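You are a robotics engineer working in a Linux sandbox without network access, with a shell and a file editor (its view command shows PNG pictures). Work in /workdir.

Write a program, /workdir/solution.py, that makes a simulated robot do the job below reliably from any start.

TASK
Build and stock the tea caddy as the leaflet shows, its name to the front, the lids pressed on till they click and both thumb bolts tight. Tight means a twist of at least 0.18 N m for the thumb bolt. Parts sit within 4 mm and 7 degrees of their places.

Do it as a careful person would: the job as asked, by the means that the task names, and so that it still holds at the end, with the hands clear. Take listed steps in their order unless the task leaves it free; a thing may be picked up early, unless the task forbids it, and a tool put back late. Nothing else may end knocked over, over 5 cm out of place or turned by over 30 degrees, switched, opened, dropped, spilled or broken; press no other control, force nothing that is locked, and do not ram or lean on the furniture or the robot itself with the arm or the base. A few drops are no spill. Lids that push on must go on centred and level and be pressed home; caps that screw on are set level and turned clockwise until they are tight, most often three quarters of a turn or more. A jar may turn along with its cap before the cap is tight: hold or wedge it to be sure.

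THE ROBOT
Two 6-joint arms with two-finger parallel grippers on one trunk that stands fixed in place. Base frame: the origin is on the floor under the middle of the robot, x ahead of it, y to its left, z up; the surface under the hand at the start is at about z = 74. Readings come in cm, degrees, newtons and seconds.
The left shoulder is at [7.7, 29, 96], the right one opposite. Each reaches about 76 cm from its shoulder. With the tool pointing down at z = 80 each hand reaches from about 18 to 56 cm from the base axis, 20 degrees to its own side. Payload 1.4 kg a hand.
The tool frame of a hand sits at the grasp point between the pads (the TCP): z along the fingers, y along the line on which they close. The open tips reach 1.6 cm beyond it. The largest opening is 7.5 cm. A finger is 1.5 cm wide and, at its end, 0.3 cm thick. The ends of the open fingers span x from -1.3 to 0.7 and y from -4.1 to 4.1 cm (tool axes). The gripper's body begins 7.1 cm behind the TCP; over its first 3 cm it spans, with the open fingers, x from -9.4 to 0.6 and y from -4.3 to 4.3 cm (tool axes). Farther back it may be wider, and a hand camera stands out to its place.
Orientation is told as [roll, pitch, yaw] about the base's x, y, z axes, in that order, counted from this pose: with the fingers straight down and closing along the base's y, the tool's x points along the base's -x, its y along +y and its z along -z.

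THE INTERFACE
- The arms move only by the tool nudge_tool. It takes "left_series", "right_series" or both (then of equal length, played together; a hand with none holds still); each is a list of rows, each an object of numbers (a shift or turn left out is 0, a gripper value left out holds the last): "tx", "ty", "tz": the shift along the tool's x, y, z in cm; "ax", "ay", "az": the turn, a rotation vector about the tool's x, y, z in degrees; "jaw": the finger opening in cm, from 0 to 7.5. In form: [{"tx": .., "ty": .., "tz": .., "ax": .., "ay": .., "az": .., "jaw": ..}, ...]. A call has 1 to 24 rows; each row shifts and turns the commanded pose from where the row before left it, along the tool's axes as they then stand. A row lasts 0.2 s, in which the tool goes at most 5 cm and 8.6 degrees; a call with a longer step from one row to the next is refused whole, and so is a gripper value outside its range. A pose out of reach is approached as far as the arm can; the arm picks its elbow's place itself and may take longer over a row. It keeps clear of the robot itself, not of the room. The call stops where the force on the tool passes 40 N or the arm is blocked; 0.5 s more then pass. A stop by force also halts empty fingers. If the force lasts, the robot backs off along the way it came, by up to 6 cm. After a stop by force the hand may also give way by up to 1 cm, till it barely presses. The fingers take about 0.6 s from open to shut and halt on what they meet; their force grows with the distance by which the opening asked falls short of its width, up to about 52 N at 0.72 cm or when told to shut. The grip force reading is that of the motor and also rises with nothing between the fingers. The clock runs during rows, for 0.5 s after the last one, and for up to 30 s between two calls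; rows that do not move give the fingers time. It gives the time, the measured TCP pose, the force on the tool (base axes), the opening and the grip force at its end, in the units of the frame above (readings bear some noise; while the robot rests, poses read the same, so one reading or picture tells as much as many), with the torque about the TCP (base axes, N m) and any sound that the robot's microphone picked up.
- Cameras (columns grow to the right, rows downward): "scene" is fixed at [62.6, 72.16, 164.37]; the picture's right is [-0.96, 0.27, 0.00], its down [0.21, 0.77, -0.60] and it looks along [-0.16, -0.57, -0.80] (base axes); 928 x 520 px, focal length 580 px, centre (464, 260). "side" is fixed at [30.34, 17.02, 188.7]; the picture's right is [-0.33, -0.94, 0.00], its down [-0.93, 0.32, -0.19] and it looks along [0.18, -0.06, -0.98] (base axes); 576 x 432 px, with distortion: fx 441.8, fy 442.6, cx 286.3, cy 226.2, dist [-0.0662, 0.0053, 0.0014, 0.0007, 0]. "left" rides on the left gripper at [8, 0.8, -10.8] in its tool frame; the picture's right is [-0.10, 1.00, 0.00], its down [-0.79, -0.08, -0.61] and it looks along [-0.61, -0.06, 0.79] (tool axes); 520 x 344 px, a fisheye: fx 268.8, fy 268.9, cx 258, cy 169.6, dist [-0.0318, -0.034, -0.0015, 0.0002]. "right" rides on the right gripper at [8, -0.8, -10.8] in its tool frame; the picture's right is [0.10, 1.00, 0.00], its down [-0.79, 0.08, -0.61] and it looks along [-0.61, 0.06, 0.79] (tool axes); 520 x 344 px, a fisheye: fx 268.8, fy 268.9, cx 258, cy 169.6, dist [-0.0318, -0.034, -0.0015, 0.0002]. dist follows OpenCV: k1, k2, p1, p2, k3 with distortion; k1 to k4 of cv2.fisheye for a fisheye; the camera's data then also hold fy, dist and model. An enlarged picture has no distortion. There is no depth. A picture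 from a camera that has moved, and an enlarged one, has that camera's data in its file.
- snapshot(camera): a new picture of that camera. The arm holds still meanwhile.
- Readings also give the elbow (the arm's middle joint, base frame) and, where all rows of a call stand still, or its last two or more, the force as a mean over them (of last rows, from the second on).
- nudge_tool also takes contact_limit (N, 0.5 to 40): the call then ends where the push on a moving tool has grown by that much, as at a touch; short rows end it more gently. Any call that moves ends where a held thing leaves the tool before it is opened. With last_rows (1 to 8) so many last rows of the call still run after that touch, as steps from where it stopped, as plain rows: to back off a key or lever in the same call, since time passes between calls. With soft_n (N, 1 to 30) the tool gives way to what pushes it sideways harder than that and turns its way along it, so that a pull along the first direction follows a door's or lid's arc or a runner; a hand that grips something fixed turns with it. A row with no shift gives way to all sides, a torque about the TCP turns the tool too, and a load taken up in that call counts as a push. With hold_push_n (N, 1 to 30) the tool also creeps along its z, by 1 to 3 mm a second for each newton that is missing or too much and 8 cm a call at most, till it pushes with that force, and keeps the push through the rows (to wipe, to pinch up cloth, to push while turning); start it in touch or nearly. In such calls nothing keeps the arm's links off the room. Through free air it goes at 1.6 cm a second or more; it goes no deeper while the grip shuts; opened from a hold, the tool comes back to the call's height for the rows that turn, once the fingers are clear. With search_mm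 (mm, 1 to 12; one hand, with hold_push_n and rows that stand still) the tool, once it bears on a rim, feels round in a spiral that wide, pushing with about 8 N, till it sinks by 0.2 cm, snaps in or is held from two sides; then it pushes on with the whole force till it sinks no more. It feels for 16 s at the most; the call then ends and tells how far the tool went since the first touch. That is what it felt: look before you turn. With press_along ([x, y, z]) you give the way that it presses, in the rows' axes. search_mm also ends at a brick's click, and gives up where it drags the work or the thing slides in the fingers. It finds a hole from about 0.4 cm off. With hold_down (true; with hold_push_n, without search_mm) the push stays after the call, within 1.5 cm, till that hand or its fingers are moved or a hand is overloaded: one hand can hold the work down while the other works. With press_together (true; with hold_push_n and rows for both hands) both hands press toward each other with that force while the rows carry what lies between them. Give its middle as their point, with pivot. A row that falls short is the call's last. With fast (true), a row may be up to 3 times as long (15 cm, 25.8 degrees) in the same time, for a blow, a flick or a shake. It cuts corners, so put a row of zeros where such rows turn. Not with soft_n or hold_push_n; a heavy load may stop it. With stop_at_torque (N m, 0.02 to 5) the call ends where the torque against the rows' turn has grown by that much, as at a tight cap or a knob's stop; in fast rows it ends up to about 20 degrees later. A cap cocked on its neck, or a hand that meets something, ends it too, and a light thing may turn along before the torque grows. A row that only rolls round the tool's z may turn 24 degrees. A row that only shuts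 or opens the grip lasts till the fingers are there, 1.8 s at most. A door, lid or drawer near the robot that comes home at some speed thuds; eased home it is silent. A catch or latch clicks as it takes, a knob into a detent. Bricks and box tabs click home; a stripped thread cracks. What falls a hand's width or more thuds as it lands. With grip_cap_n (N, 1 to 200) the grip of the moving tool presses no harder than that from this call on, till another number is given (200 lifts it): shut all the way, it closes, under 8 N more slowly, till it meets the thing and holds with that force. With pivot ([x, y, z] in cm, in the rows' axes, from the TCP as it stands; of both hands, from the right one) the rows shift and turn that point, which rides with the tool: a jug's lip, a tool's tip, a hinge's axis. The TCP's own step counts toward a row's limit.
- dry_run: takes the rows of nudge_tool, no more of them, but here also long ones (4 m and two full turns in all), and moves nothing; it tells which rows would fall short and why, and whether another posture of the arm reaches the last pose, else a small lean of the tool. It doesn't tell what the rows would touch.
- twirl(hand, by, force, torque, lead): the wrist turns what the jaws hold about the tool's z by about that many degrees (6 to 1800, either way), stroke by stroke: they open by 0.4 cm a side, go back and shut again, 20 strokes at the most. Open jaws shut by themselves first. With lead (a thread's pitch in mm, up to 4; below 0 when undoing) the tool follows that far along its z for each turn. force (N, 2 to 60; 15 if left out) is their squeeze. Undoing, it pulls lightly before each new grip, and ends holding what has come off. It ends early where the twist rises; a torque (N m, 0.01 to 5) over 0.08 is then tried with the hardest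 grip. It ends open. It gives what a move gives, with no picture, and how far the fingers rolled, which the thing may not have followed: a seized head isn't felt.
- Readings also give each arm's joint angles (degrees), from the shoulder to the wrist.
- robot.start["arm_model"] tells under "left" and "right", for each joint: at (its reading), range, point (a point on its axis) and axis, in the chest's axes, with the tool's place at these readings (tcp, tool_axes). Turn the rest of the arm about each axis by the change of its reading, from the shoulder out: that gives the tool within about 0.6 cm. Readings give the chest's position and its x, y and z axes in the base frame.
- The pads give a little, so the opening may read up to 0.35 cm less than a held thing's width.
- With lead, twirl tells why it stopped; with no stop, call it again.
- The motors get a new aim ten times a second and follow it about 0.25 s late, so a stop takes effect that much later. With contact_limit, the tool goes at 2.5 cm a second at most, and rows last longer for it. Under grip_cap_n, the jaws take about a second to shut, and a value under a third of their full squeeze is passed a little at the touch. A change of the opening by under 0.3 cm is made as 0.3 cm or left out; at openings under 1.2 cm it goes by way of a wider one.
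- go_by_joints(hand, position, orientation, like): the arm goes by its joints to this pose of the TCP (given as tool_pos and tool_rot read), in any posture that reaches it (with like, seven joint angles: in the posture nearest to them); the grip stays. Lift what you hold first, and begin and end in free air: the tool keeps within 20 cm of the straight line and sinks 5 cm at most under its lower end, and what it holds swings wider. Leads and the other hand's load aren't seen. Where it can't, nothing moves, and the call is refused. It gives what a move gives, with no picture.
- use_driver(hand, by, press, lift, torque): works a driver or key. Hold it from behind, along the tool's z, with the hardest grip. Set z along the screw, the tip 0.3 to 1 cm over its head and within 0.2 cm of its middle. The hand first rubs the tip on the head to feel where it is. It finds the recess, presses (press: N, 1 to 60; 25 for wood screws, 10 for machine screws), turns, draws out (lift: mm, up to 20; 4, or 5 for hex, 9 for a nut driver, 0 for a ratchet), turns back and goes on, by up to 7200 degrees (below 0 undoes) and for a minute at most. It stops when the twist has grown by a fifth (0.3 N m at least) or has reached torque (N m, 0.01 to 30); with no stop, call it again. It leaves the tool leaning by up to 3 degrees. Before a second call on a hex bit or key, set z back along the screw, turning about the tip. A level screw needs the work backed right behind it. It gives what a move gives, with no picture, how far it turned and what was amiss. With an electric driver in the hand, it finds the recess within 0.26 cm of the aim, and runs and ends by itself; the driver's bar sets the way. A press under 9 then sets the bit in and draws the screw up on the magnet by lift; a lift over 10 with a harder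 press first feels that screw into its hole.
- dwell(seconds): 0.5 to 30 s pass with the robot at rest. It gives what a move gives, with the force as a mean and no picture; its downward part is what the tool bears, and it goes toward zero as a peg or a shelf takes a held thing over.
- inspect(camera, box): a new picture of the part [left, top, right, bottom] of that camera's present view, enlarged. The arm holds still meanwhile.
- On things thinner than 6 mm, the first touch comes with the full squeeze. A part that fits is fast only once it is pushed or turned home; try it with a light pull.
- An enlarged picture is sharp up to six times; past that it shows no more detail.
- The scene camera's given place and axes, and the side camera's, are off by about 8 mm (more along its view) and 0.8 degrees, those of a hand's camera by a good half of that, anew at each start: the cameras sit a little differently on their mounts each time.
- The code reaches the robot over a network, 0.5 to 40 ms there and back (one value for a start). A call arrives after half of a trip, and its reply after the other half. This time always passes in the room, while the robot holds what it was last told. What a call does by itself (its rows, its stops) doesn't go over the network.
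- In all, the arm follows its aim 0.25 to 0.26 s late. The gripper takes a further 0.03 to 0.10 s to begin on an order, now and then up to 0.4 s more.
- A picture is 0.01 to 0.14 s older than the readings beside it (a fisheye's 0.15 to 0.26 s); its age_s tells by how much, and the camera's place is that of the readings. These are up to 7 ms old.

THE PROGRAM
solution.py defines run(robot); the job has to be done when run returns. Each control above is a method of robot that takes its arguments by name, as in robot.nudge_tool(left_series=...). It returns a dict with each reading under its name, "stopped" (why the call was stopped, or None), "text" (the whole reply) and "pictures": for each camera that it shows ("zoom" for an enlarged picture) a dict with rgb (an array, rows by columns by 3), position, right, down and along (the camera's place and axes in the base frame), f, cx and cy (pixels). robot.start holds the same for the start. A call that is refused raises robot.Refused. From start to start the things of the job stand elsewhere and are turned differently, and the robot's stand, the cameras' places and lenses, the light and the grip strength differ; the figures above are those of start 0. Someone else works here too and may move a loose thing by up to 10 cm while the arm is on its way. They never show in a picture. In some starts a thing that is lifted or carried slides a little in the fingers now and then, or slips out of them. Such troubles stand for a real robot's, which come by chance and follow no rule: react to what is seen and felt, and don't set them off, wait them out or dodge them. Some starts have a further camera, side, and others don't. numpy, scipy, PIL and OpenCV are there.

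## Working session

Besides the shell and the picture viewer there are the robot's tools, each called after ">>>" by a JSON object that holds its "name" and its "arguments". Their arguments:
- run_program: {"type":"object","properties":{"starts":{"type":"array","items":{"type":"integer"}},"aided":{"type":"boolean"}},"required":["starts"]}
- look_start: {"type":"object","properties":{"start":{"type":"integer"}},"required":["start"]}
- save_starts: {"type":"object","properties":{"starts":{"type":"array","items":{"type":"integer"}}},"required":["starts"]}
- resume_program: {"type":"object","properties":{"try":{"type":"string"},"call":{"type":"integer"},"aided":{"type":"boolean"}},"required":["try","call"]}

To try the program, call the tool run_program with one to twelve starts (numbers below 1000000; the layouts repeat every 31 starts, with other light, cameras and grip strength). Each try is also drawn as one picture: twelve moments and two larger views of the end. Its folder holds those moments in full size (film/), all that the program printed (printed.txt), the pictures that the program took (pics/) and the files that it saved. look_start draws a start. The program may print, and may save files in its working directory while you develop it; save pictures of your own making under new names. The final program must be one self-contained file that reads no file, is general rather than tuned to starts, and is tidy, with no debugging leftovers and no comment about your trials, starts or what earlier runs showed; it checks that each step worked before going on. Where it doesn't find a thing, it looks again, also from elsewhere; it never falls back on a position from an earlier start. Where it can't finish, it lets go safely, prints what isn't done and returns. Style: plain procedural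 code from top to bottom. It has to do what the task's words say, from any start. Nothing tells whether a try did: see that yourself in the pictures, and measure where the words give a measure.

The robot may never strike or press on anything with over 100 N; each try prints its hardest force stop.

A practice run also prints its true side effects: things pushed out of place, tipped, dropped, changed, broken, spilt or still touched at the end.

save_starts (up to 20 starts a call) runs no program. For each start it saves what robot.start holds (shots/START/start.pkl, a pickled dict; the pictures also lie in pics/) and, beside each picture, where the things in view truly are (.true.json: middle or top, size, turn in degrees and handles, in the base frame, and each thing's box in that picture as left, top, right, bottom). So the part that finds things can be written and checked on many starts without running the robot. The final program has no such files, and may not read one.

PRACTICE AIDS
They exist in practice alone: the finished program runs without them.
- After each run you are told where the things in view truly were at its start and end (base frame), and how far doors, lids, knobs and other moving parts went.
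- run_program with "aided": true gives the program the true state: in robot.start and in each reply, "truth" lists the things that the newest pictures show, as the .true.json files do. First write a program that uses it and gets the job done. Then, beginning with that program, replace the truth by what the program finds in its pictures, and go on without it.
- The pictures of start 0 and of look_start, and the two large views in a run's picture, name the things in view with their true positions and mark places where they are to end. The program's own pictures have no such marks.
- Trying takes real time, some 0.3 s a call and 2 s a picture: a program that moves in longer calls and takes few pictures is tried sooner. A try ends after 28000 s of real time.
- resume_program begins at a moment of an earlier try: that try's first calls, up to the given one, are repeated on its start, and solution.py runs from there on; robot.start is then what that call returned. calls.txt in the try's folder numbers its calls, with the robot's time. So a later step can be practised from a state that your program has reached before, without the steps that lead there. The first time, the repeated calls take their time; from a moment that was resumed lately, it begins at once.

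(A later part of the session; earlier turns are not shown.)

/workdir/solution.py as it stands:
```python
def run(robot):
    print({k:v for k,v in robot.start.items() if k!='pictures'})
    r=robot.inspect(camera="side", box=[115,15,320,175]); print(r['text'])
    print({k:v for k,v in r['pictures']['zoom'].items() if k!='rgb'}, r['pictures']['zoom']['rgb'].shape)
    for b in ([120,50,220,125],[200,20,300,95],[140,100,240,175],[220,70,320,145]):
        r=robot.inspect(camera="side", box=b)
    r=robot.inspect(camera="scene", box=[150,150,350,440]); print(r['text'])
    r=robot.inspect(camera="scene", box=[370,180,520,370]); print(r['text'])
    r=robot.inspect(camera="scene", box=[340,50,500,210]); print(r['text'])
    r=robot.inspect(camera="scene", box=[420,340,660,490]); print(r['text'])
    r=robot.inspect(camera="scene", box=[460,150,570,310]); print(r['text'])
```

View /workdir/runs/002_start0/pics/001_zoom.png

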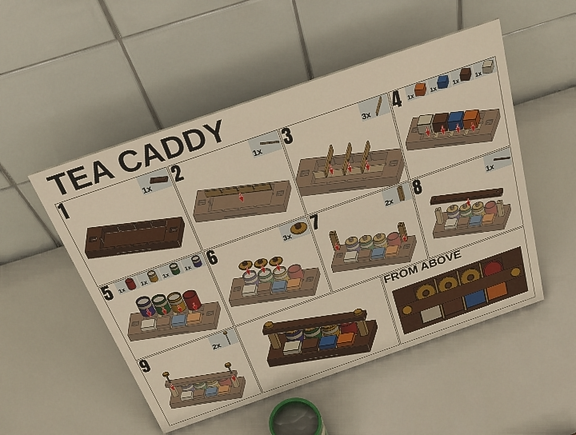

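View /workdir/runs/002_start0/pics/002_zoom.png

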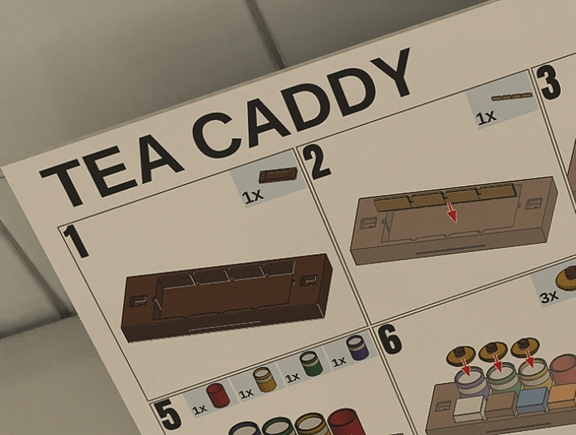

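View /workdir/runs/002_start0/pics/003_zoom.png

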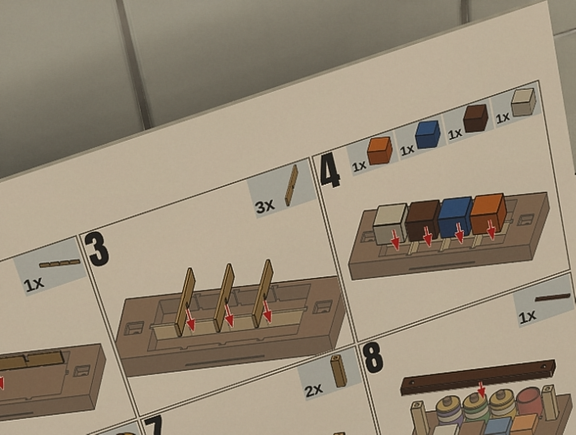

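View /workdir/runs/002_start0/pics/004_zoom.png

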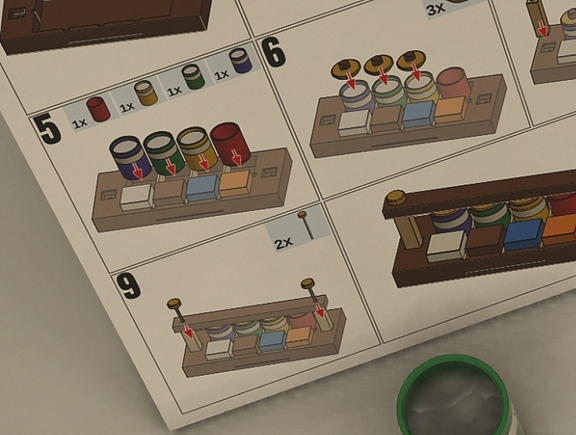

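View /workdir/runs/002_start0/pics/005_zoom.png

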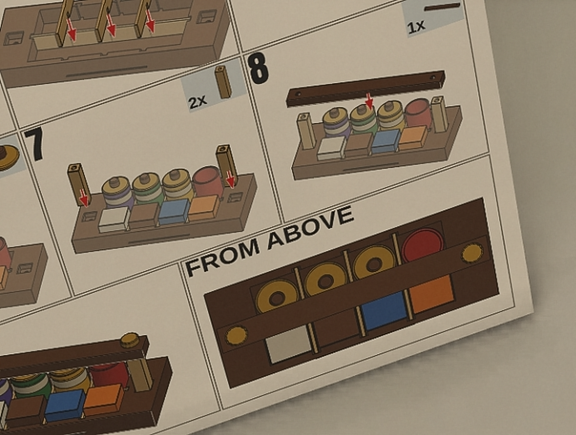

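View /workdir/runs/002_start0/film.png

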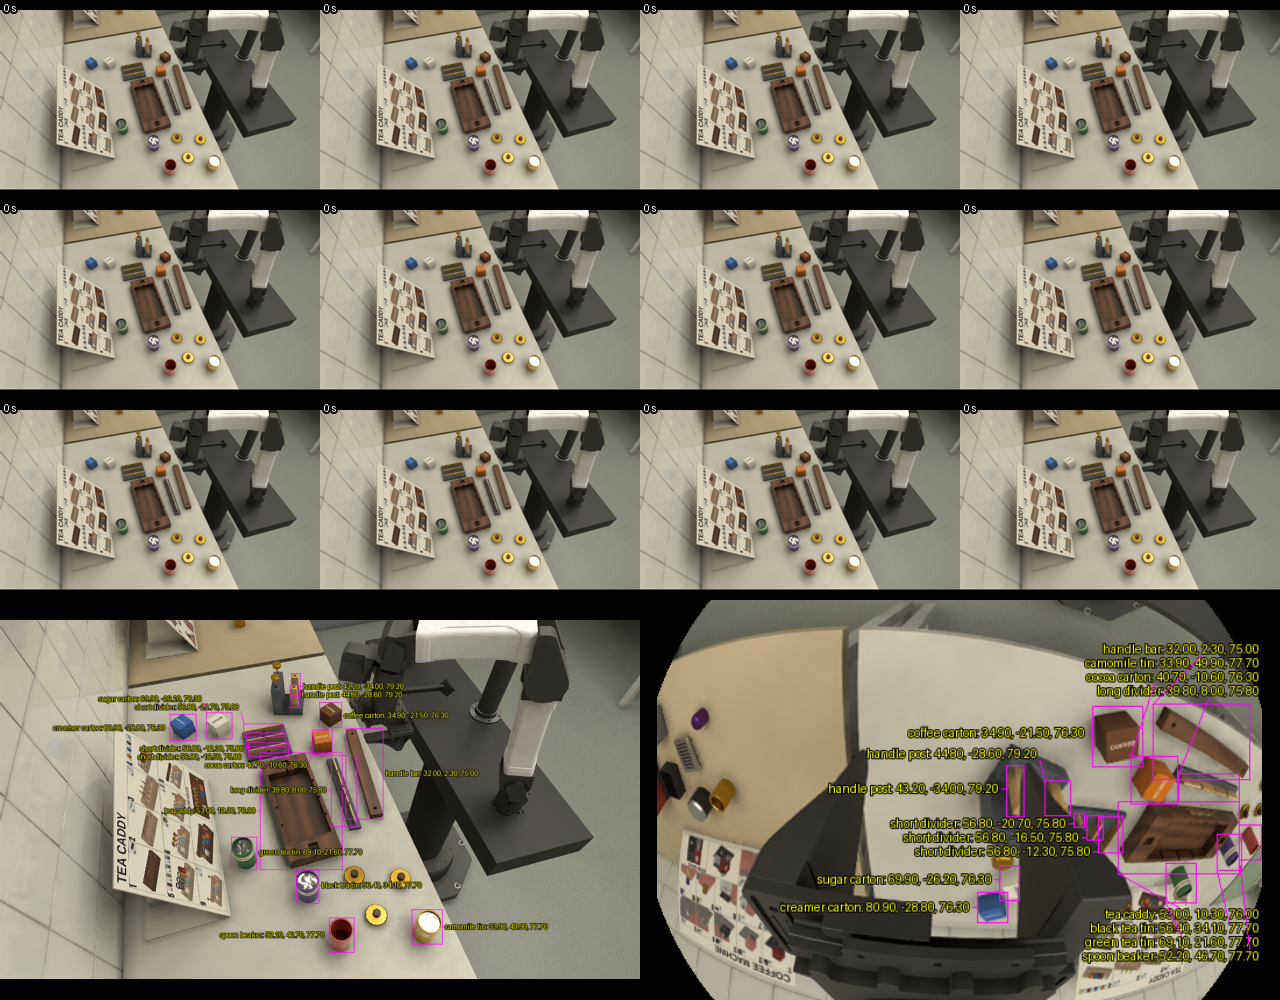

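```bash
cd /workdir; mkdir -p tmp; cat > mont.py <<'E'
import sys, cv2, numpy as np
def mont(files, out, cols=2, scale=1.0, label=True):
    ims=[cv2.imread(f) if isinstance(f,str) else f for f in files]
    ims=[cv2.resize(i,None,fx=scale,fy=scale,interpolation=cv2.INTER_AREA if scale<1 else cv2.INTER_CUBIC) for i in ims]
    h=max(i.shape[0] for i in ims); w=max(i.shape[1] for i in ims)
    rows=(len(ims)+cols-1)//cols
    M=np.zeros((rows*h,cols*w,3),np.uint8)
    for k,i in enumerate(ims):
        i=i.copy()
        if label and isinstance(files[k],str): cv2.putText(i,'/'.join(files[k].split('/')[-3::2]),(3,12),0,0.4,(0,255,255),1)
        M[k//cols*h:k//cols*h+i.shape[0],k%cols*w:k%cols*w+i.shape[1]]=i
    cv2.imwrite(out,M)
if __name__=='__main__':
    mont(sys.argv[4:],sys.argv[1],int(sys.argv[2]),float(sys.argv[3]))
E
python3 mont.py tmp/a.png 2 0.9 runs/002_start0/pics/00{7,8,9}_zoom.png runs/002_start0/pics/010_zoom.png
python3 mont.py tmp/b.png 3 0.65 shots/{1,2,3,4,5,6,7,8,9,10,11,12}/pics/000_scene.png
python3 - <<'E'
import pickle,json,glob
for s in range(20):
    d=pickle.load(open(f'shots/{s}/start.pkl','rb'))
    T={}
    for f in sorted(glob.glob(f'shots/{s}/pics/*.true.json')):
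        for t in json.load(open(f))['things']:
            T[(t['name'],tuple(t['centre']))]=t
    print(s,list(d['pictures']),d['left_tool_pos'],d['right_tool_pos'],d['chest position'],d['pictures']['scene']['position'],d['pictures']['scene']['f'],d['pictures']['scene']['rgb'].shape)
    print('   ','; '.join(f"{t['name'].replace(' carton','').replace(' divider','').replace('handle ','')} {t['centre'][0]:.0f},{t['centre'][1]:.0f},{t['yaw']:.0f}" for t in T.values()), [ (t['size'],t['foot_top_z']) for t in T.values() if t['name']=='tea caddy'])
E
```

```text
0 ['scene', 'right', 'left', 'side'] [30.33, 13.55, 99.55] [27.75, -44.2, 99.41] [0.01, 0.01, 95.99] [ 62.6   72.16 164.37] 579.8 (520, 928, 3)
    tea caddy 53,10,-88; long 40,8,-91; short 57,-12,-90; short 57,-16,-90; short 57,-21,-90; sugar 70,-26,-150; coffee 35,-22,115; creamer 81,-29,-55; cocoa 41,-11,-3; black tea tin 56,34,81; green tea tin 69,22,34; camomile tin 34,50,-32; spoon beaker 52,47,128; post 45,-29,-107; post 43,-34,-107; bar 32,2,-95 [([33.0, 13.3, 4.0], [74.0, 78.0])]
1 ['scene', 'right', 'left', 'side'] [29.31, 26.3, 99.49] [29.72, -39.97, 99.43] [-0.0, 0.02, 96.02] [ -0.41  85.68 150.36] 594.7 (520, 928, 3)
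    tea caddy 46,20,-91; long 33,17,-86; short 48,-2,-89; short 48,-6,-89; short 48,-10,-89; sugar 36,-6,-83; coffee 26,-21,20; creamer 35,-21,-30; cocoa 34,-13,1; black tea tin 60,54,46; green tea tin 26,59,39; camomile tin 44,44,-174; spoon beaker 44,60,91; post 52,-18,-101; post 51,-23,-101; bar 25,22,-95 [([33.0, 13.3, 4.0], [74.0, 78.0])]
2 ['scene', 'right', 'left', 'side'] [27.2, 3.63, 99.69] [30.86, -24.07, 99.58] [0.01, 0.01, 96.0] [ 42.29  69.12 152.04] 542.0 (520, 928, 3)
    tea caddy 48,-0,-95; long 35,4,-86; short 52,-22,-90; short 52,-26,-90; short 52,-31,-90; sugar 69,-26,-2; coffee 39,-34,1; creamer 71,-35,81; cocoa 41,-53,135; black tea tin 66,33,-154; green tea tin 61,13,111; camomile tin 27,37,171; spoon beaker 50,24,-172; post 50,-38,-89; post 50,-44,-89; bar 30,-33,-79 [([33.0, 13.3, 4.0], [74.0, 78.0])]
3 ['scene', 'right', 'left', 'side'] [27.24, 2.98, 99.69] [22.64, -49.95, 99.46] [-0.02, 0.0, 96.01] [ 38.62  80.22 149.51] 604.1 (520, 928, 3)
    tea caddy 50,-0,84; long 36,0,-89; short 54,-22,-85; short 54,-26,-85; short 54,-30,-85; sugar 28,-26,-110; coffee 42,-29,94; creamer 53,-52,-55; cocoa 34,-47,-161; black tea tin 48,24,14; green tea tin 62,38,-10; camomile tin 46,38,-90; spoon beaker 28,36,-89; post 52,-37,-98; post 51,-42,-98; bar 26,-2,-89 [([33.0, 13.3, 4.0], [74.0, 78.0])]
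4 ['scene', 'right', 'left', 'side'] [30.32, 13.61, 101.89] [27.96, -43.98, 99.28] [-0.01, -0.02, 96.0] [ -4.36 -58.19 201.52] 714.3 (520, 928, 3)
    tea caddy 44,17,-90; long 32,8,-99; short 55,-5,-100; short 54,-9,-100; short 53,-14,-100; sugar 39,-9,87; coffee 33,-17,106; creamer 27,-32,57; cocoa 22,-20,-127; black tea tin 50,48,-63; green tea tin 40,52,-175; camomile tin 26,56,120; spoon beaker 57,32,-134; post 54,-24,-86; post 54,-29,-86; bar 22,6,-90 [([33.0, 13.3, 4.0], [74.0, 78.0])]
5 ['scene', 'right', 'left', 'side'] [30.2, 13.95, 99.63] [25.88, -47.19, 99.37] [-0.0, 0.01, 95.99] [ 18.15 -91.9  181.12] 655.2 (520, 928, 3)
    tea caddy 44,3,-95; long 29,5,-86; short 50,-19,-78; short 51,-23,-78; short 52,-27,-78; sugar 39,-43,-36; coffee 25,-36,-139; creamer 37,-34,174; cocoa 24,-22,-154; black tea tin 43,25,-18; green tea tin 41,36,72; camomile tin 61,29,53; spoon beaker 49,44,177; post 55,-34,-96; post 54,-40,-96; bar 23,4,-89 [([33.0, 13.3, 4.0], [74.0, 78.0])]
6 ['scene', 'right', 'left', 'side'] [25.88, 9.21, 99.53] [28.95, -16.53, 99.58] [-0.03, -0.0, 96.0] [ 51.93 106.22 167.73] 714.3 (520, 928, 3)
    tea caddy 42,3,-90; long 30,5,-99; short 45,-19,-93; short 45,-23,-93; short 45,-27,-93; sugar 63,-25,140; coffee 22,-29,7; creamer 32,-22,40; cocoa 31,-38,126; black tea tin 50,39,71; green tea tin 56,1,-69; camomile tin 53,30,77; spoon beaker 33,44,21; post 41,-34,-88; post 41,-40,-88; bar 22,-7,-95 [([33.0, 13.3, 4.0], [74.0, 78.0])]
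7 ['scene', 'right', 'left', 'side'] [30.29, 13.91, 99.6] [25.21, -47.51, 99.43] [-0.0, -0.01, 95.99] [ 53.76 -62.68 163.34] 475.8 (520, 928, 3)
    tea caddy 42,6,-88; long 31,7,-88; short 53,-18,-81; short 54,-22,-81; short 55,-27,-81; sugar 36,-23,18; coffee 36,-33,91; creamer 34,-46,-63; cocoa 27,-26,-87; black tea tin 56,13,25; green tea tin 43,34,-18; camomile tin 41,47,-89; spoon beaker 52,33,-9; post 49,-34,-79; post 50,-40,-79; bar 22,10,-90 [([33.0, 13.3, 4.0], [74.0, 78.0])]
8 ['scene', 'right', 'left', 'side'] [27.17, 44.71, 99.16] [25.23, -47.71, 99.44] [-0.0, -0.01, 96.0] [ 29.65 -65.32 165.23] 529.1 (520, 928, 3)
    tea caddy 52,4,-90; long 40,2,-96; short 58,-17,-92; short 58,-21,-92; short 57,-25,-92; sugar 48,-38,-103; coffee 57,-47,30; creamer 34,-22,-102; cocoa 42,-19,-23; black tea tin 42,46,63; green tea tin 68,40,-113; camomile tin 51,46,-104; spoon beaker 65,22,-66; post 57,-32,-86; post 57,-37,-86; bar 33,3,-87 [([33.0, 13.3, 4.0], [74.0, 78.0])]
9 ['scene', 'right', 'left', 'side'] [31.05, 12.39, 99.62] [29.71, -14.89, 99.59] [0.0, 0.01, 95.99] [ 71.99 -72.67 140.56] 542.6 (520, 928, 3)
    tea caddy 46,7,-95; long 29,2,-89; short 37,-18,-87; short 38,-22,-87; short 38,-26,-87; sugar 28,-39,73; coffee 39,-44,-128; creamer 23,-20,-87; cocoa 21,-32,-1; black tea tin 53,42,-12; green tea tin 52,34,-3; camomile tin 25,43,-14; spoon beaker 40,36,140; post 47,-32,-90; post 47,-38,-90; bar 22,6,84 [([33.0, 13.3, 4.0], [74.0, 78.0])]
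10 ['scene', 'right', 'left', 'side'] [22.08, 50.32, 99.43] [29.53, -41.43, 99.42] [0.0, 0.03, 95.99] [ 65.61 -71.13 148.3 ] 586.1 (520, 928, 3)
    tea caddy 52,18,-92; long 40,21,-96; short 59,-4,-93; short 59,-8,-93; short 59,-12,-93; sugar 30,-7,11; coffee 45,-8,-6; creamer 47,-20,27; cocoa 38,-18,-48; black tea tin 69,44,67; green tea tin 50,62,133; camomile tin 57,40,-154; spoon beaker 38,60,58; post 59,-21,-122; post 56,-26,-122; bar 33,21,-90 [([33.0, 13.3, 4.0], [74.0, 78.0])]
11 ['scene', 'right', 'left', 'side'] [26.08, 8.06, 99.6] [25.41, -47.29, 99.43] [-0.0, 0.02, 95.99] [ 17.09  73.7  151.67] 564.1 (520, 928, 3)
    tea caddy 48,3,-93; long 35,3,-97; short 54,-18,-88; short 54,-22,-88; short 54,-26,-88; sugar 40,-19,-107; coffee 41,-32,-41; creamer 50,-48,-174; cocoa 25,-24,-75; black tea tin 63,23,8; green tea tin 47,27,-24; camomile tin 60,7,0; spoon beaker 46,45,96; post 54,-32,-88; post 54,-38,-88; bar 26,-1,-91 [([33.0, 13.3, 4.0], [74.0, 78.0])]
12 ['scene', 'right', 'left', 'side'] [25.61, 9.09, 99.61] [26.12, -46.35, 102.84] [-0.01, 0.02, 96.0] [ 47.13  78.46 146.51] 596.0 (520, 928, 3)
    tea caddy 43,6,-89; long 29,-2,-90; short 49,-16,-86; short 49,-20,-86; short 50,-24,-86; sugar 72,-28,73; coffee 36,-32,-3; creamer 33,-40,156; cocoa 32,-23,-39; black tea tin 56,10,97; green tea tin 25,42,87; camomile tin 53,29,-167; spoon beaker 66,38,-29; post 46,-34,-109; post 44,-39,-109; bar 22,2,-84 [([33.0, 13.3, 4.0], [74.0, 78.0])]
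13 ['scene', 'right', 'left', 'side'] [31.2, 24.0, 99.54] [28.84, -42.77, 99.42] [0.01, -0.0, 95.99] [ 65.05  81.75 154.46] 551.0 (520, 928, 3)
    tea caddy 54,14,-86; long 41,15,-93; short 57,-9,-88; short 58,-13,-88; short 58,-17,-88; sugar 33,-0,-81; coffee 60,-41,-70; creamer 34,-28,-31; cocoa 39,-10,-53; black tea tin 71,32,147; green tea tin 34,53,92; camomile tin 61,40,170; spoon beaker 73,48,-18; post 50,-25,-121; post 47,-30,-121; bar 32,20,-91 [([33.0, 13.3, 4.0], [74.0, 78.0])]
14 ['scene', 'right', 'left', 'side'] [32.89, 21.7, 99.58] [28.79, -42.6, 99.61] [0.01, -0.01, 96.01] [ -0.81 -27.76 171.79] 567.9 (520, 928, 3)
    tea caddy 47,13,-85; long 34,14,-90; short 52,-7,-90; short 52,-12,-90; short 52,-16,-90; sugar 36,-14,2; coffee 27,-14,164; creamer 68,-23,19; cocoa 34,-23,70; black tea tin 45,47,88; green tea tin 71,46,-159; camomile tin 39,55,-59; spoon beaker 61,58,95; post 49,-22,-92; post 49,-28,-92; bar 28,11,-91 [([33.0, 13.3, 4.0], [74.0, 78.0])]
15 ['scene', 'right', 'left', 'side'] [26.52, 5.96, 99.66] [24.42, -48.41, 99.58] [-0.0, -0.02, 96.0] [-29.95  55.69 194.04] 713.3 (520, 928, 3)
    tea caddy 42,-0,-90; long 31,2,-90; short 52,-22,-85; short 53,-26,-85; short 53,-30,-85; sugar 58,-41,-41; coffee 25,-49,-152; creamer 30,-29,-123; cocoa 25,-20,-91; black tea tin 57,21,131; green tea tin 57,4,-86; camomile tin 42,37,-89; spoon beaker 28,41,118; post 45,-37,-90; post 45,-43,-90; bar 23,3,-89 [([33.0, 13.3, 4.0], [74.0, 78.0])]
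16 ['scene', 'right', 'left', 'side'] [26.89, 5.36, 99.66] [21.79, -50.79, 99.56] [-0.0, 0.01, 95.99] [ 19.9   84.   142.34] 624.5 (520, 928, 3)
    tea caddy 47,-2,-89; long 36,-1,-93; short 52,-22,-90; short 52,-26,-90; short 52,-31,-90; sugar 66,-34,-101; coffee 68,-50,13; creamer 35,-30,124; cocoa 42,-44,71; black tea tin 59,24,87; green tea tin 48,43,129; camomile tin 50,24,22; spoon beaker 64,12,97; post 50,-37,-87; post 50,-42,-87; bar 27,3,-85 [([33.0, 13.3, 4.0], [74.0, 78.0])]
17 ['scene', 'right', 'left', 'side'] [30.95, 12.43, 99.66] [30.9, -12.72, 99.6] [-0.0, 0.0, 95.99] [ 58.11 -81.12 149.63] 513.0 (520, 928, 3)
    tea caddy 44,4,-91; long 31,7,-96; short 48,-16,-89; short 48,-21,-89; short 48,-25,-89; sugar 24,-32,36; coffee 27,-22,-89; creamer 58,-46,-137; cocoa 36,-18,-163; black tea tin 56,18,-51; green tea tin 43,34,67; camomile tin 46,45,-92; spoon beaker 52,28,101; post 44,-33,-82; post 45,-38,-82; bar 24,2,-93 [([33.0, 13.3, 4.0], [74.0, 78.0])]
18 ['scene', 'right', 'left', 'side'] [26.16, 8.29, 99.57] [30.57, -13.7, 99.65] [-0.0, -0.0, 96.01] [ 15.67  81.85 149.23] 578.5 (520, 928, 3)
    tea caddy 46,11,-88; long 35,8,-91; short 43,-12,-83; short 43,-16,-83; short 44,-20,-83; sugar 62,-2,44; coffee 55,-40,-22; creamer 30,-22,97; cocoa 38,-41,-140; black tea tin 60,13,-127; green tea tin 69,50,-42; camomile tin 36,54,-79; spoon beaker 56,37,39; post 53,-27,-89; post 53,-32,-89; bar 26,9,-91 [([33.0, 13.3, 4.0], [74.0, 78.0])]
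19 ['scene', 'right', 'left', 'side'] [28.98, 16.8, 103.14] [27.69, -44.31, 99.45] [-0.04, -0.01, 95.99] [ 54.57 -50.04 171.23] 499.8 (520, 928, 3)
    tea caddy 48,14,-87; long 36,13,-94; short 46,-8,-85; short 46,-12,-85; short 46,-16,-85; sugar 33,-14,-173; coffee 26,-22,95; creamer 65,-23,-89; cocoa 34,-35,111; black tea tin 62,26,44; green tea tin 57,58,-101; camomile tin 28,54,-82; spoon beaker 51,45,100; post 49,-25,-94; post 49,-31,-94; bar 25,0,-88 [([33.0, 13.3, 4.0], [74.0, 78.0])]
```

View /workdir/tmp/a.png

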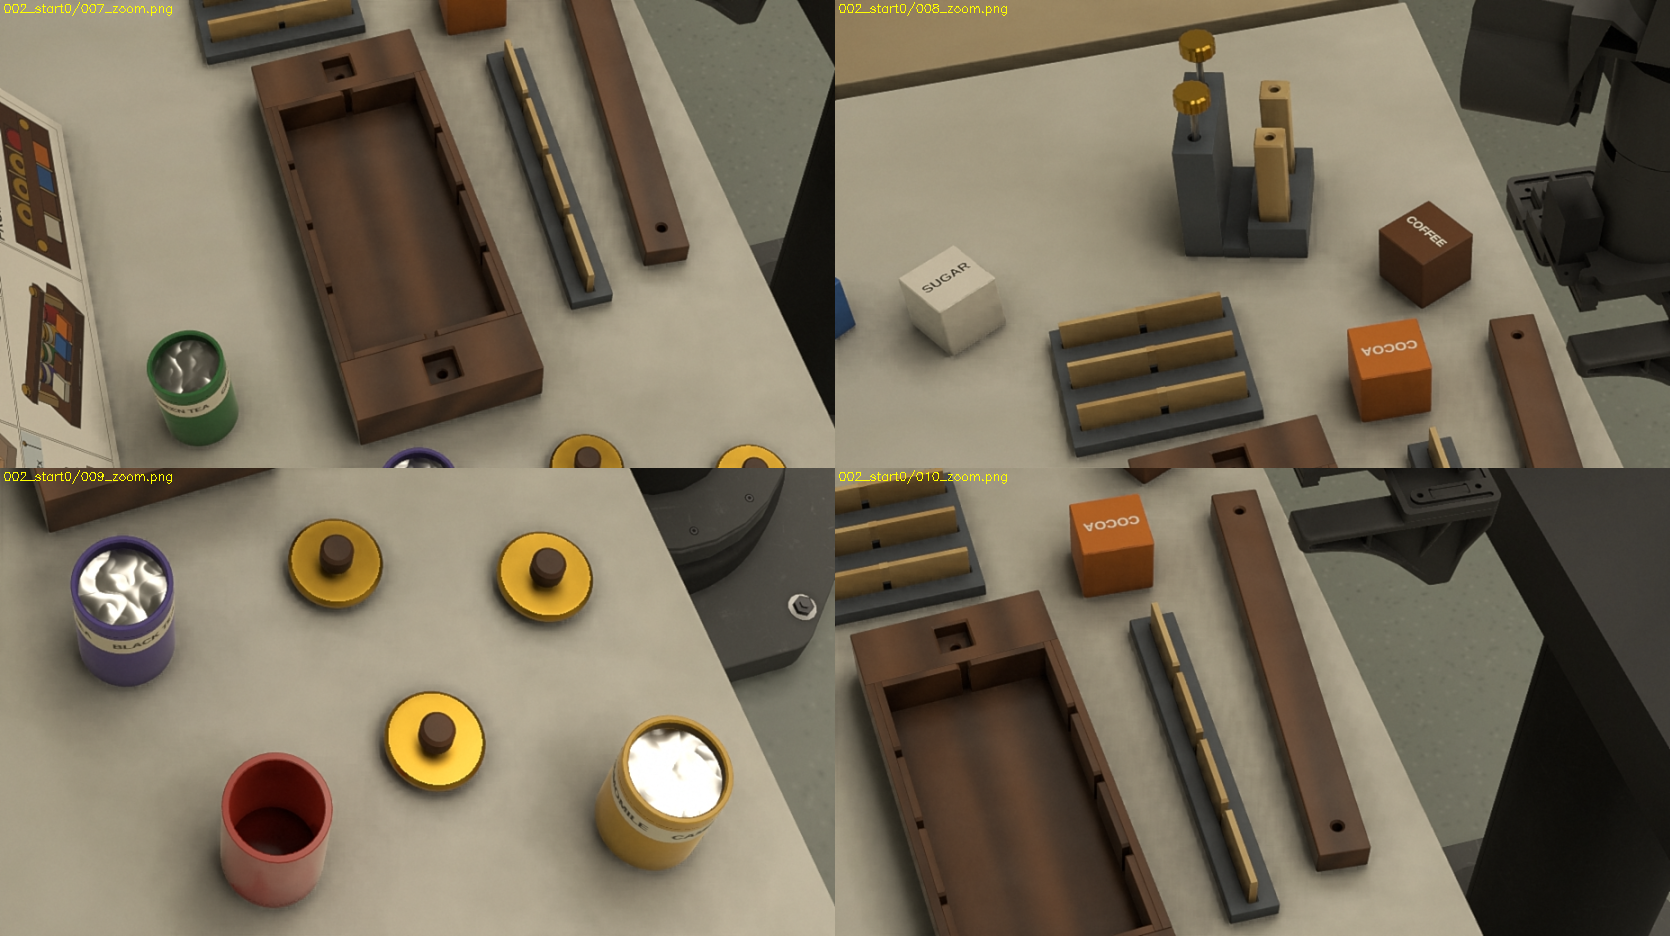

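View /workdir/tmp/b.png

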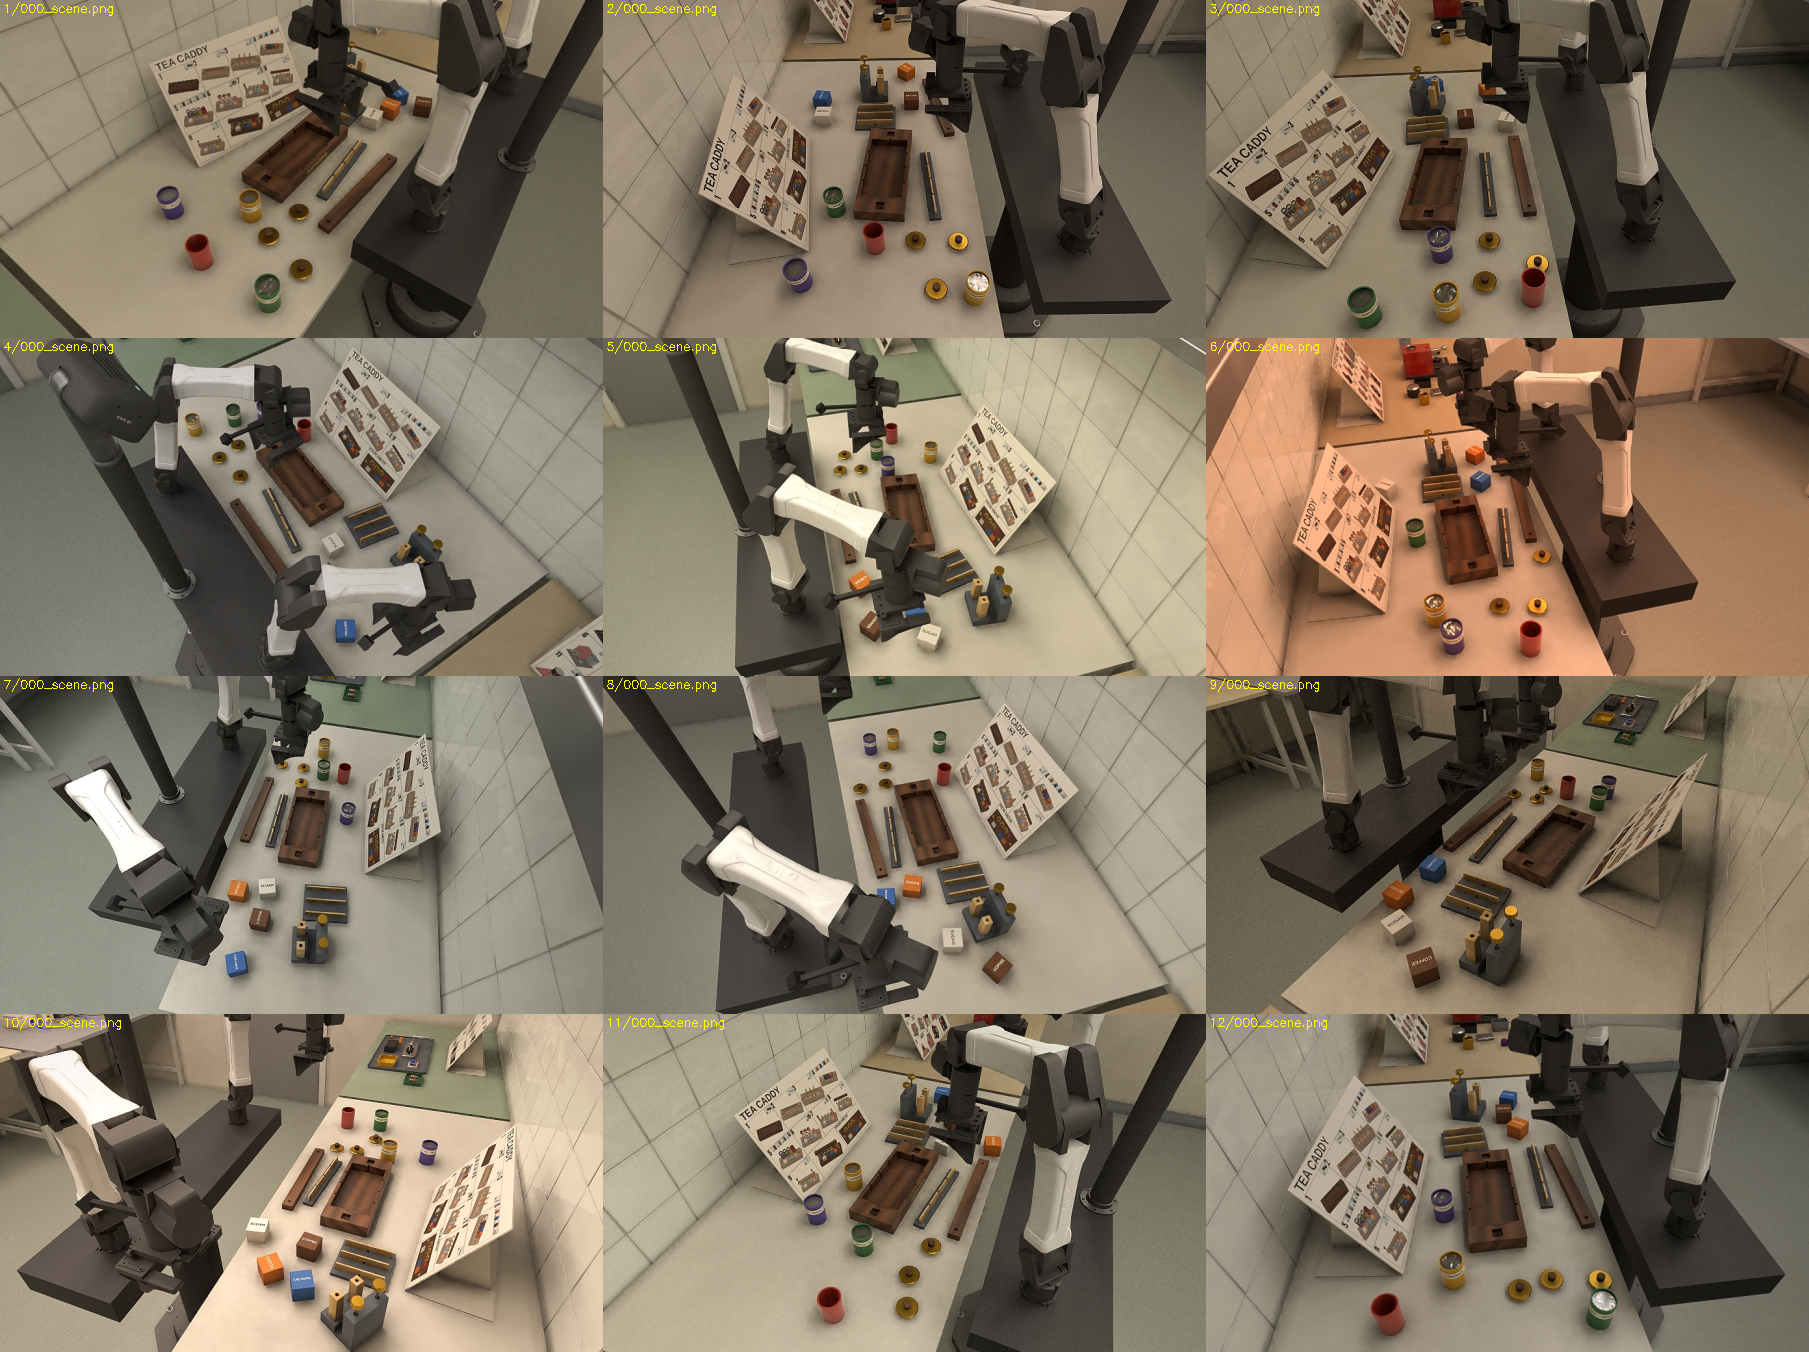

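>>> {"name": "look_start", "arguments": {"start": 3}}

```text
time: 0.0
left_tool_pos: [27.24, 2.98, 99.69]
left_tool_rot: [-0.1, -0.6, -0.4]
left_ft_force: [-0.1, -0.4, 0.0]
left_ft_torque: [0.0, 0.02, 0.0]
left_opening: 7.5
left_gripper_force: 0.1
left_joint angles: [46.7, 22.4, 0.0, 73.7, 83.4, 90.4, 46.3]
left_elbow: [14.3, 21.18, 120.4]
right_tool_pos: [22.64, -49.95, 99.46]
right_tool_rot: [-0.7, 0.0, -0.2]
right_ft_force: [0.2, -0.5, 0.8]
right_ft_torque: [-0.01, 0.0, 0.01]
right_opening: 7.5
right_gripper_force: 0.0
right_joint angles: [-43.2, 3.5, 0.0, 97.7, 78.4, 90.6, -43.0]
right_elbow: [8.6, -32.5, 122.41]
chest position: [-0.02, 0.0, 96.01]
chest axes: [[1.0, -0.0002, 0.0], [0.0002, 1.0, 0.0], [0.0, 0.0, 1.0]]
pictures: runs/003_start3/pics/000_scene.png, runs/003_start3/pics/000_right.png, runs/003_start3/pics/000_left.png, runs/003_start3/pics/000_side.png
```

```bash
cd /workdir; python3 mont.py tmp/b.png 4 0.8 shots/{1,2,3,4,5,6,7,8,9,10,11,12,13,14,15,16}/pics/000_side.png; python3 - <<'E'
import pickle
for s in range(20):
    d=pickle.load(open(f'shots/{s}/start.pkl','rb'))
    p=d['pictures']
    print(s,p['side']['position'],p['side']['f'],p['side']['rgb'].shape,p['side'].get('dist'),p['left']['f'],p['left']['cx'],p['left']['cy'],p['left']['rgb'].shape,p['left'].get('dist'),p['right']['f'],p['scene'].get('dist'))
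E
```

```text
0 [ 30.34  17.02 188.7 ] 441.8 (432, 576, 3) [-0.0662  0.0053  0.0014  0.0007  0.    ] 268.8 258.0 169.6 (344, 520, 3) [-0.0318 -0.034  -0.0015  0.0002] 268.8 None
1 [ 45.69  25.44 191.73] 462.1 (432, 576, 3) [-0.0662  0.0053  0.0014  0.0007  0.    ] 268.8 258.0 169.6 (344, 520, 3) [-0.0318 -0.034  -0.0015  0.0002] 268.8 None
2 [  7.05 -45.81 214.16] 558.2 (432, 576, 3) [-0.0662  0.0053  0.0014  0.0007  0.    ] 268.8 258.0 169.6 (344, 520, 3) [-0.0318 -0.034  -0.0015  0.0002] 268.8 None
3 [ 24.14  23.78 191.14] 305.0 (432, 576, 3) [-0.0662  0.0053  0.0014  0.0007  0.    ] 268.8 258.0 169.6 (344, 520, 3) [-0.0318 -0.034  -0.0015  0.0002] 268.8 None
4 [ 51.37  42.08 183.1 ] 459.2 (432, 576, 3) [-0.0662  0.0053  0.0014  0.0007  0.    ] 268.8 258.0 169.6 (344, 520, 3) [-0.0318 -0.034  -0.0015  0.0002] 268.8 None
5 [ 57.3   27.89 179.78] 409.4 (432, 576, 3) [-0.0662  0.0053  0.0014  0.0007  0.    ] 268.8 258.0 169.6 (344, 520, 3) [-0.0318 -0.034  -0.0015  0.0002] 268.8 None
6 [ 12.17 -28.37 179.97] 416.8 (432, 576, 3) [-0.0662  0.0053  0.0014  0.0007  0.    ] 268.8 258.0 169.6 (344, 520, 3) [-0.0318 -0.034  -0.0015  0.0002] 268.8 None
7 [  1.62  26.78 215.93] 558.2 (432, 576, 3) [-0.0662  0.0053  0.0014  0.0007  0.    ] 268.8 258.0 169.6 (344, 520, 3) [-0.0318 -0.034  -0.0015  0.0002] 268.8 None
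8 [  7.53   5.09 183.49] 430.7 (432, 576, 3) [-0.0662  0.0053  0.0014  0.0007  0.    ] 268.8 258.0 169.6 (344, 520, 3) [-0.0318 -0.034  -0.0015  0.0002] 268.8 None
9 [-39.15 -88.3  217.06] 558.2 (432, 576, 3) [-0.0662  0.0053  0.0014  0.0007  0.    ] 268.8 258.0 169.6 (344, 520, 3) [-0.0318 -0.034  -0.0015  0.0002] 268.8 None
10 [ 22.29  -1.72 192.41] 450.7 (432, 576, 3) [-0.0662  0.0053  0.0014  0.0007  0.    ] 268.8 258.0 169.6 (344, 520, 3) [-0.0318 -0.034  -0.0015  0.0002] 268.8 None
11 [  7.17  20.19 220.01] 558.2 (432, 576, 3) [-0.0662  0.0053  0.0014  0.0007  0.    ] 268.8 258.0 169.6 (344, 520, 3) [-0.0318 -0.034  -0.0015  0.0002] 268.8 None
12 [ 20.41  25.86 181.52] 416.6 (432, 576, 3) [-0.0662  0.0053  0.0014  0.0007  0.    ] 268.8 258.0 169.6 (344, 520, 3) [-0.0318 -0.034  -0.0015  0.0002] 268.8 None
13 [ 22.16   7.03 187.5 ] 412.1 (432, 576, 3) [-0.0662  0.0053  0.0014  0.0007  0.    ] 268.8 258.0 169.6 (344, 520, 3) [-0.0318 -0.034  -0.0015  0.0002] 268.8 None
14 [  3.7   26.12 219.84] 522.8 (432, 576, 3) [-0.0662  0.0053  0.0014  0.0007  0.    ] 268.8 258.0 169.6 (344, 520, 3) [-0.0318 -0.034  -0.0015  0.0002] 268.8 None
15 [ 38.28   2.36 191.45] 396.7 (432, 576, 3) [-0.0662  0.0053  0.0014  0.0007  0.    ] 268.8 258.0 169.6 (344, 520, 3) [-0.0318 -0.034  -0.0015  0.0002] 268.8 None
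16 [ 19.88  31.75 186.79] 442.5 (432, 576, 3) [-0.0662  0.0053  0.0014  0.0007  0.    ] 268.8 258.0 169.6 (344, 520, 3) [-0.0318 -0.034  -0.0015  0.0002] 268.8 None
17 [ 13.23  79.69 149.63] 548.2 (432, 576, 3) [-0.0662  0.0053  0.0014  0.0007  0.    ] 268.8 258.0 169.6 (344, 520, 3) [-0.0318 -0.034  -0.0015  0.0002] 268.8 None
18 [ 45.64  38.16 222.2 ] 489.6 (432, 576, 3) [-0.0662  0.0053  0.0014  0.0007  0.    ] 268.8 258.0 169.6 (344, 520, 3) [-0.0318 -0.034  -0.0015  0.0002] 268.8 None
19 [ 23.69  26.31 188.2 ] 461.6 (432, 576, 3) [-0.0662  0.0053  0.0014  0.0007  0.    ] 268.8 258.0 169.6 (344, 520, 3) [-0.0318 -0.034  -0.0015  0.0002] 268.8 None
```

View /workdir/tmp/b.png

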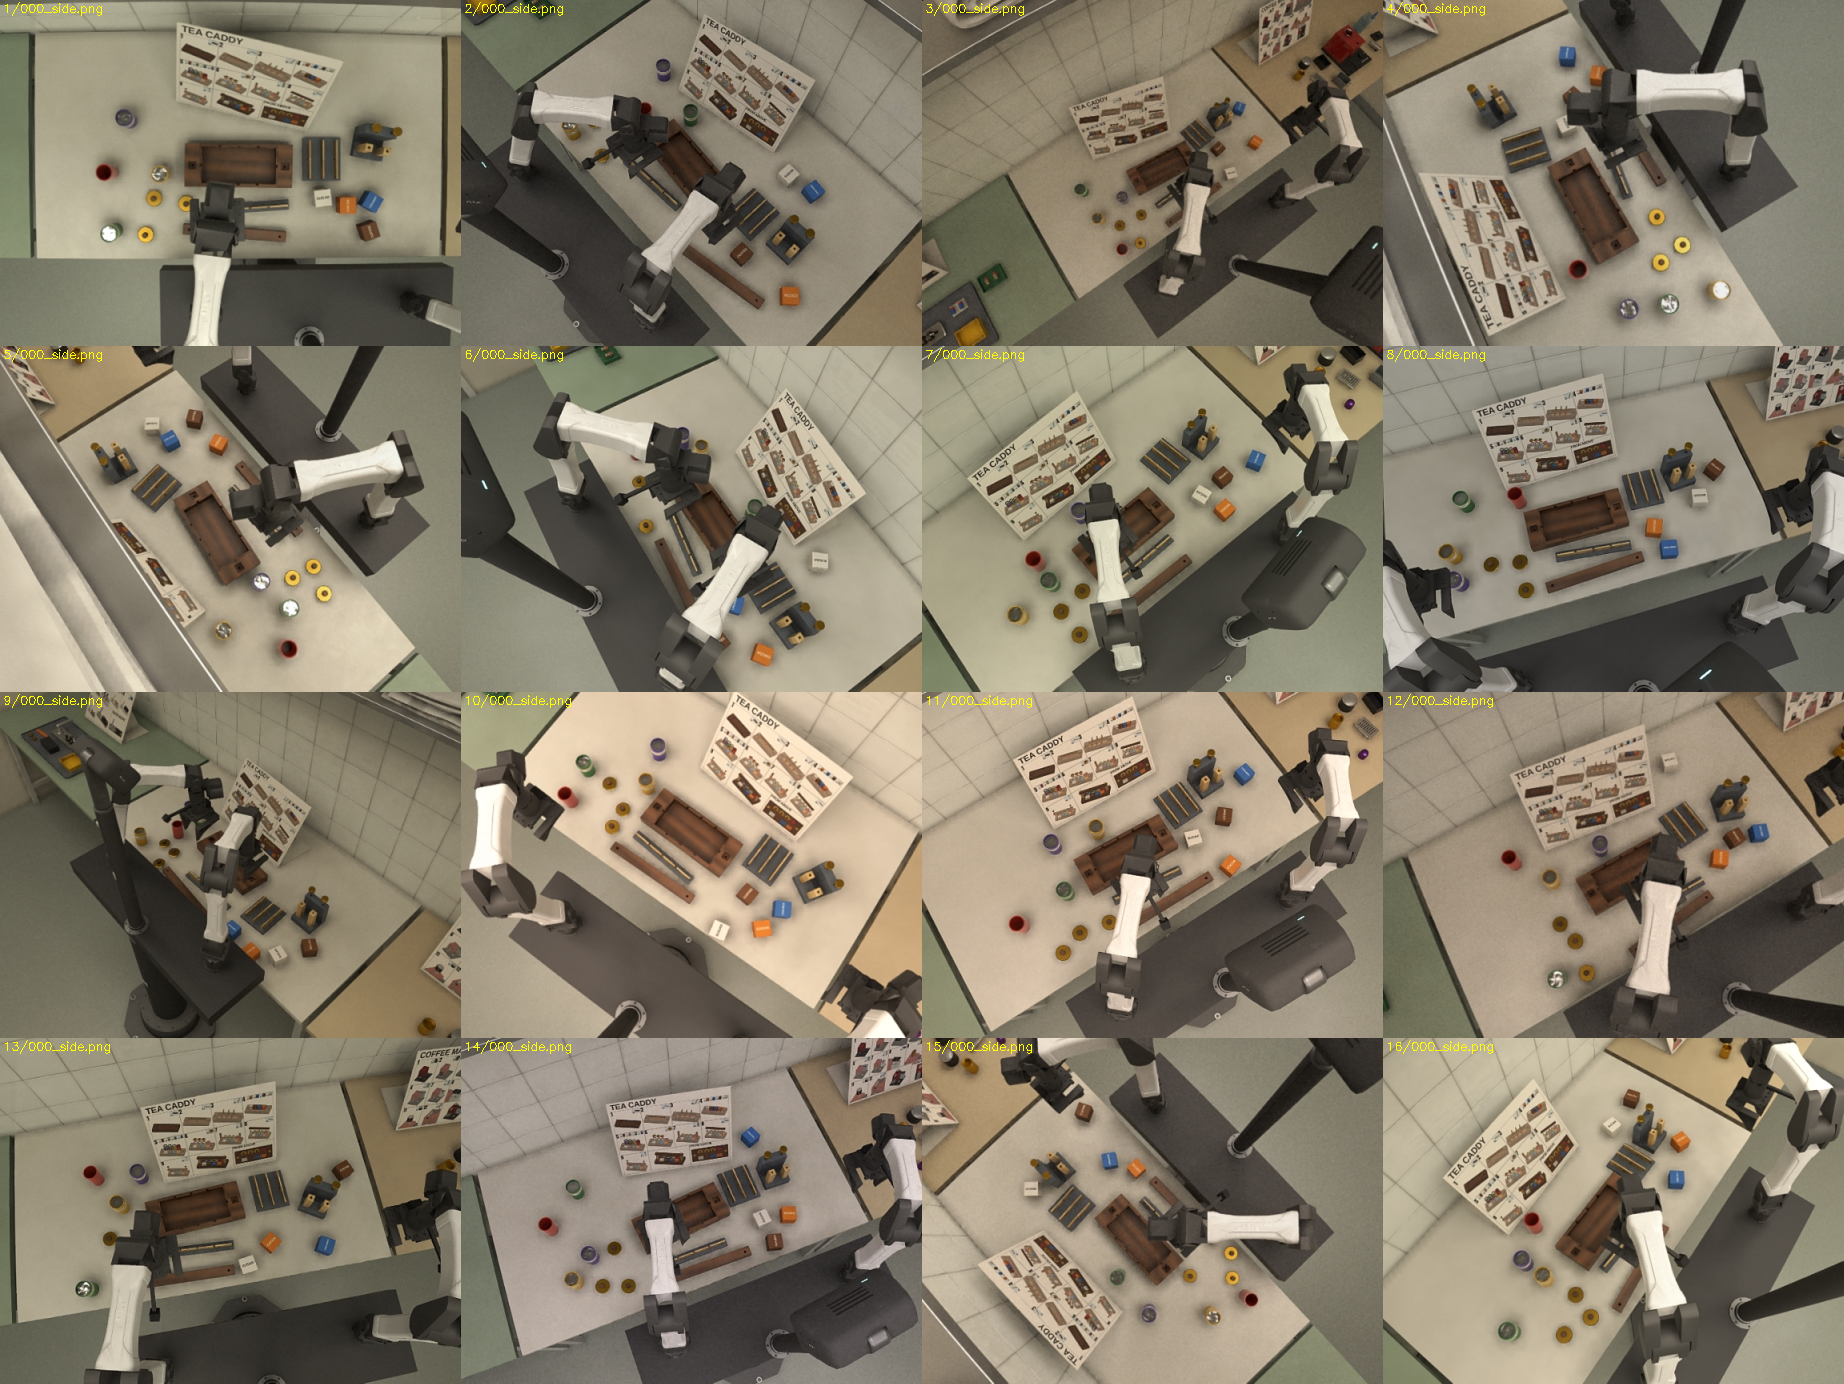

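View /workdir/runs/003_start3/pics/000_scene.png

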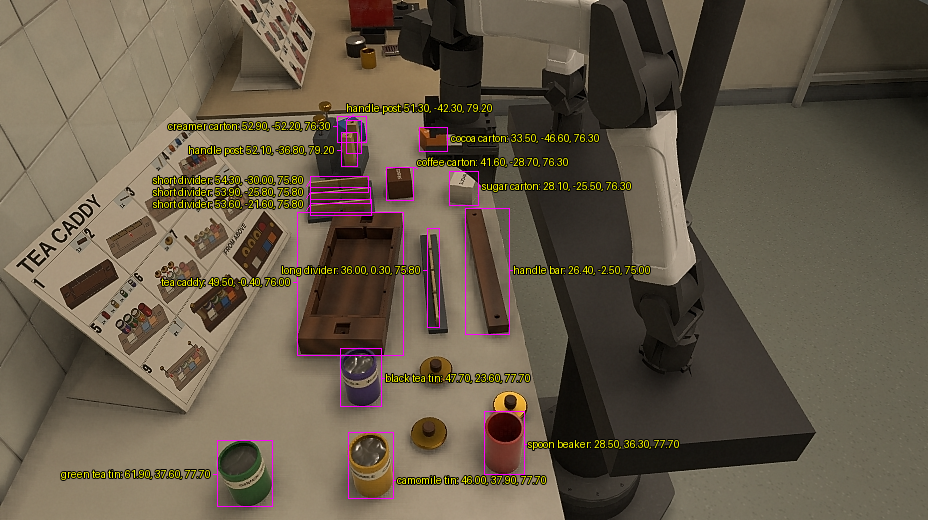

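```bash
cd /workdir; cat > solution.py <<'E'
import numpy as np, time
def proj(p,X):
    d=np.array(X)-p['position']
    return np.array([p['f']*d@p['right']/(d@p['along'])+p['cx'],p['f']*d@p['down']/(d@p['along'])+p['cy']])
def run(robot):
    c=[t for t in robot.start['truth'] if t['name']=='tea caddy'][0]['centre']
    for cam in ('scene','side'):
        p=robot.start['pictures'][cam]
        u=proj(p,[c[0]+22,c[1]-4,84]); w=p['f']*22/np.linalg.norm(np.array(c)-p['position'])
        H,W=p['rgb'].shape[:2]
        b=[max(0,int(u[0]-w)),max(0,int(u[1]-w*.75)),min(W,int(u[0]+w)),min(H,int(u[1]+w*.75))]
        robot.inspect(camera=cam,box=b)
E
```

```text
(no output)
```

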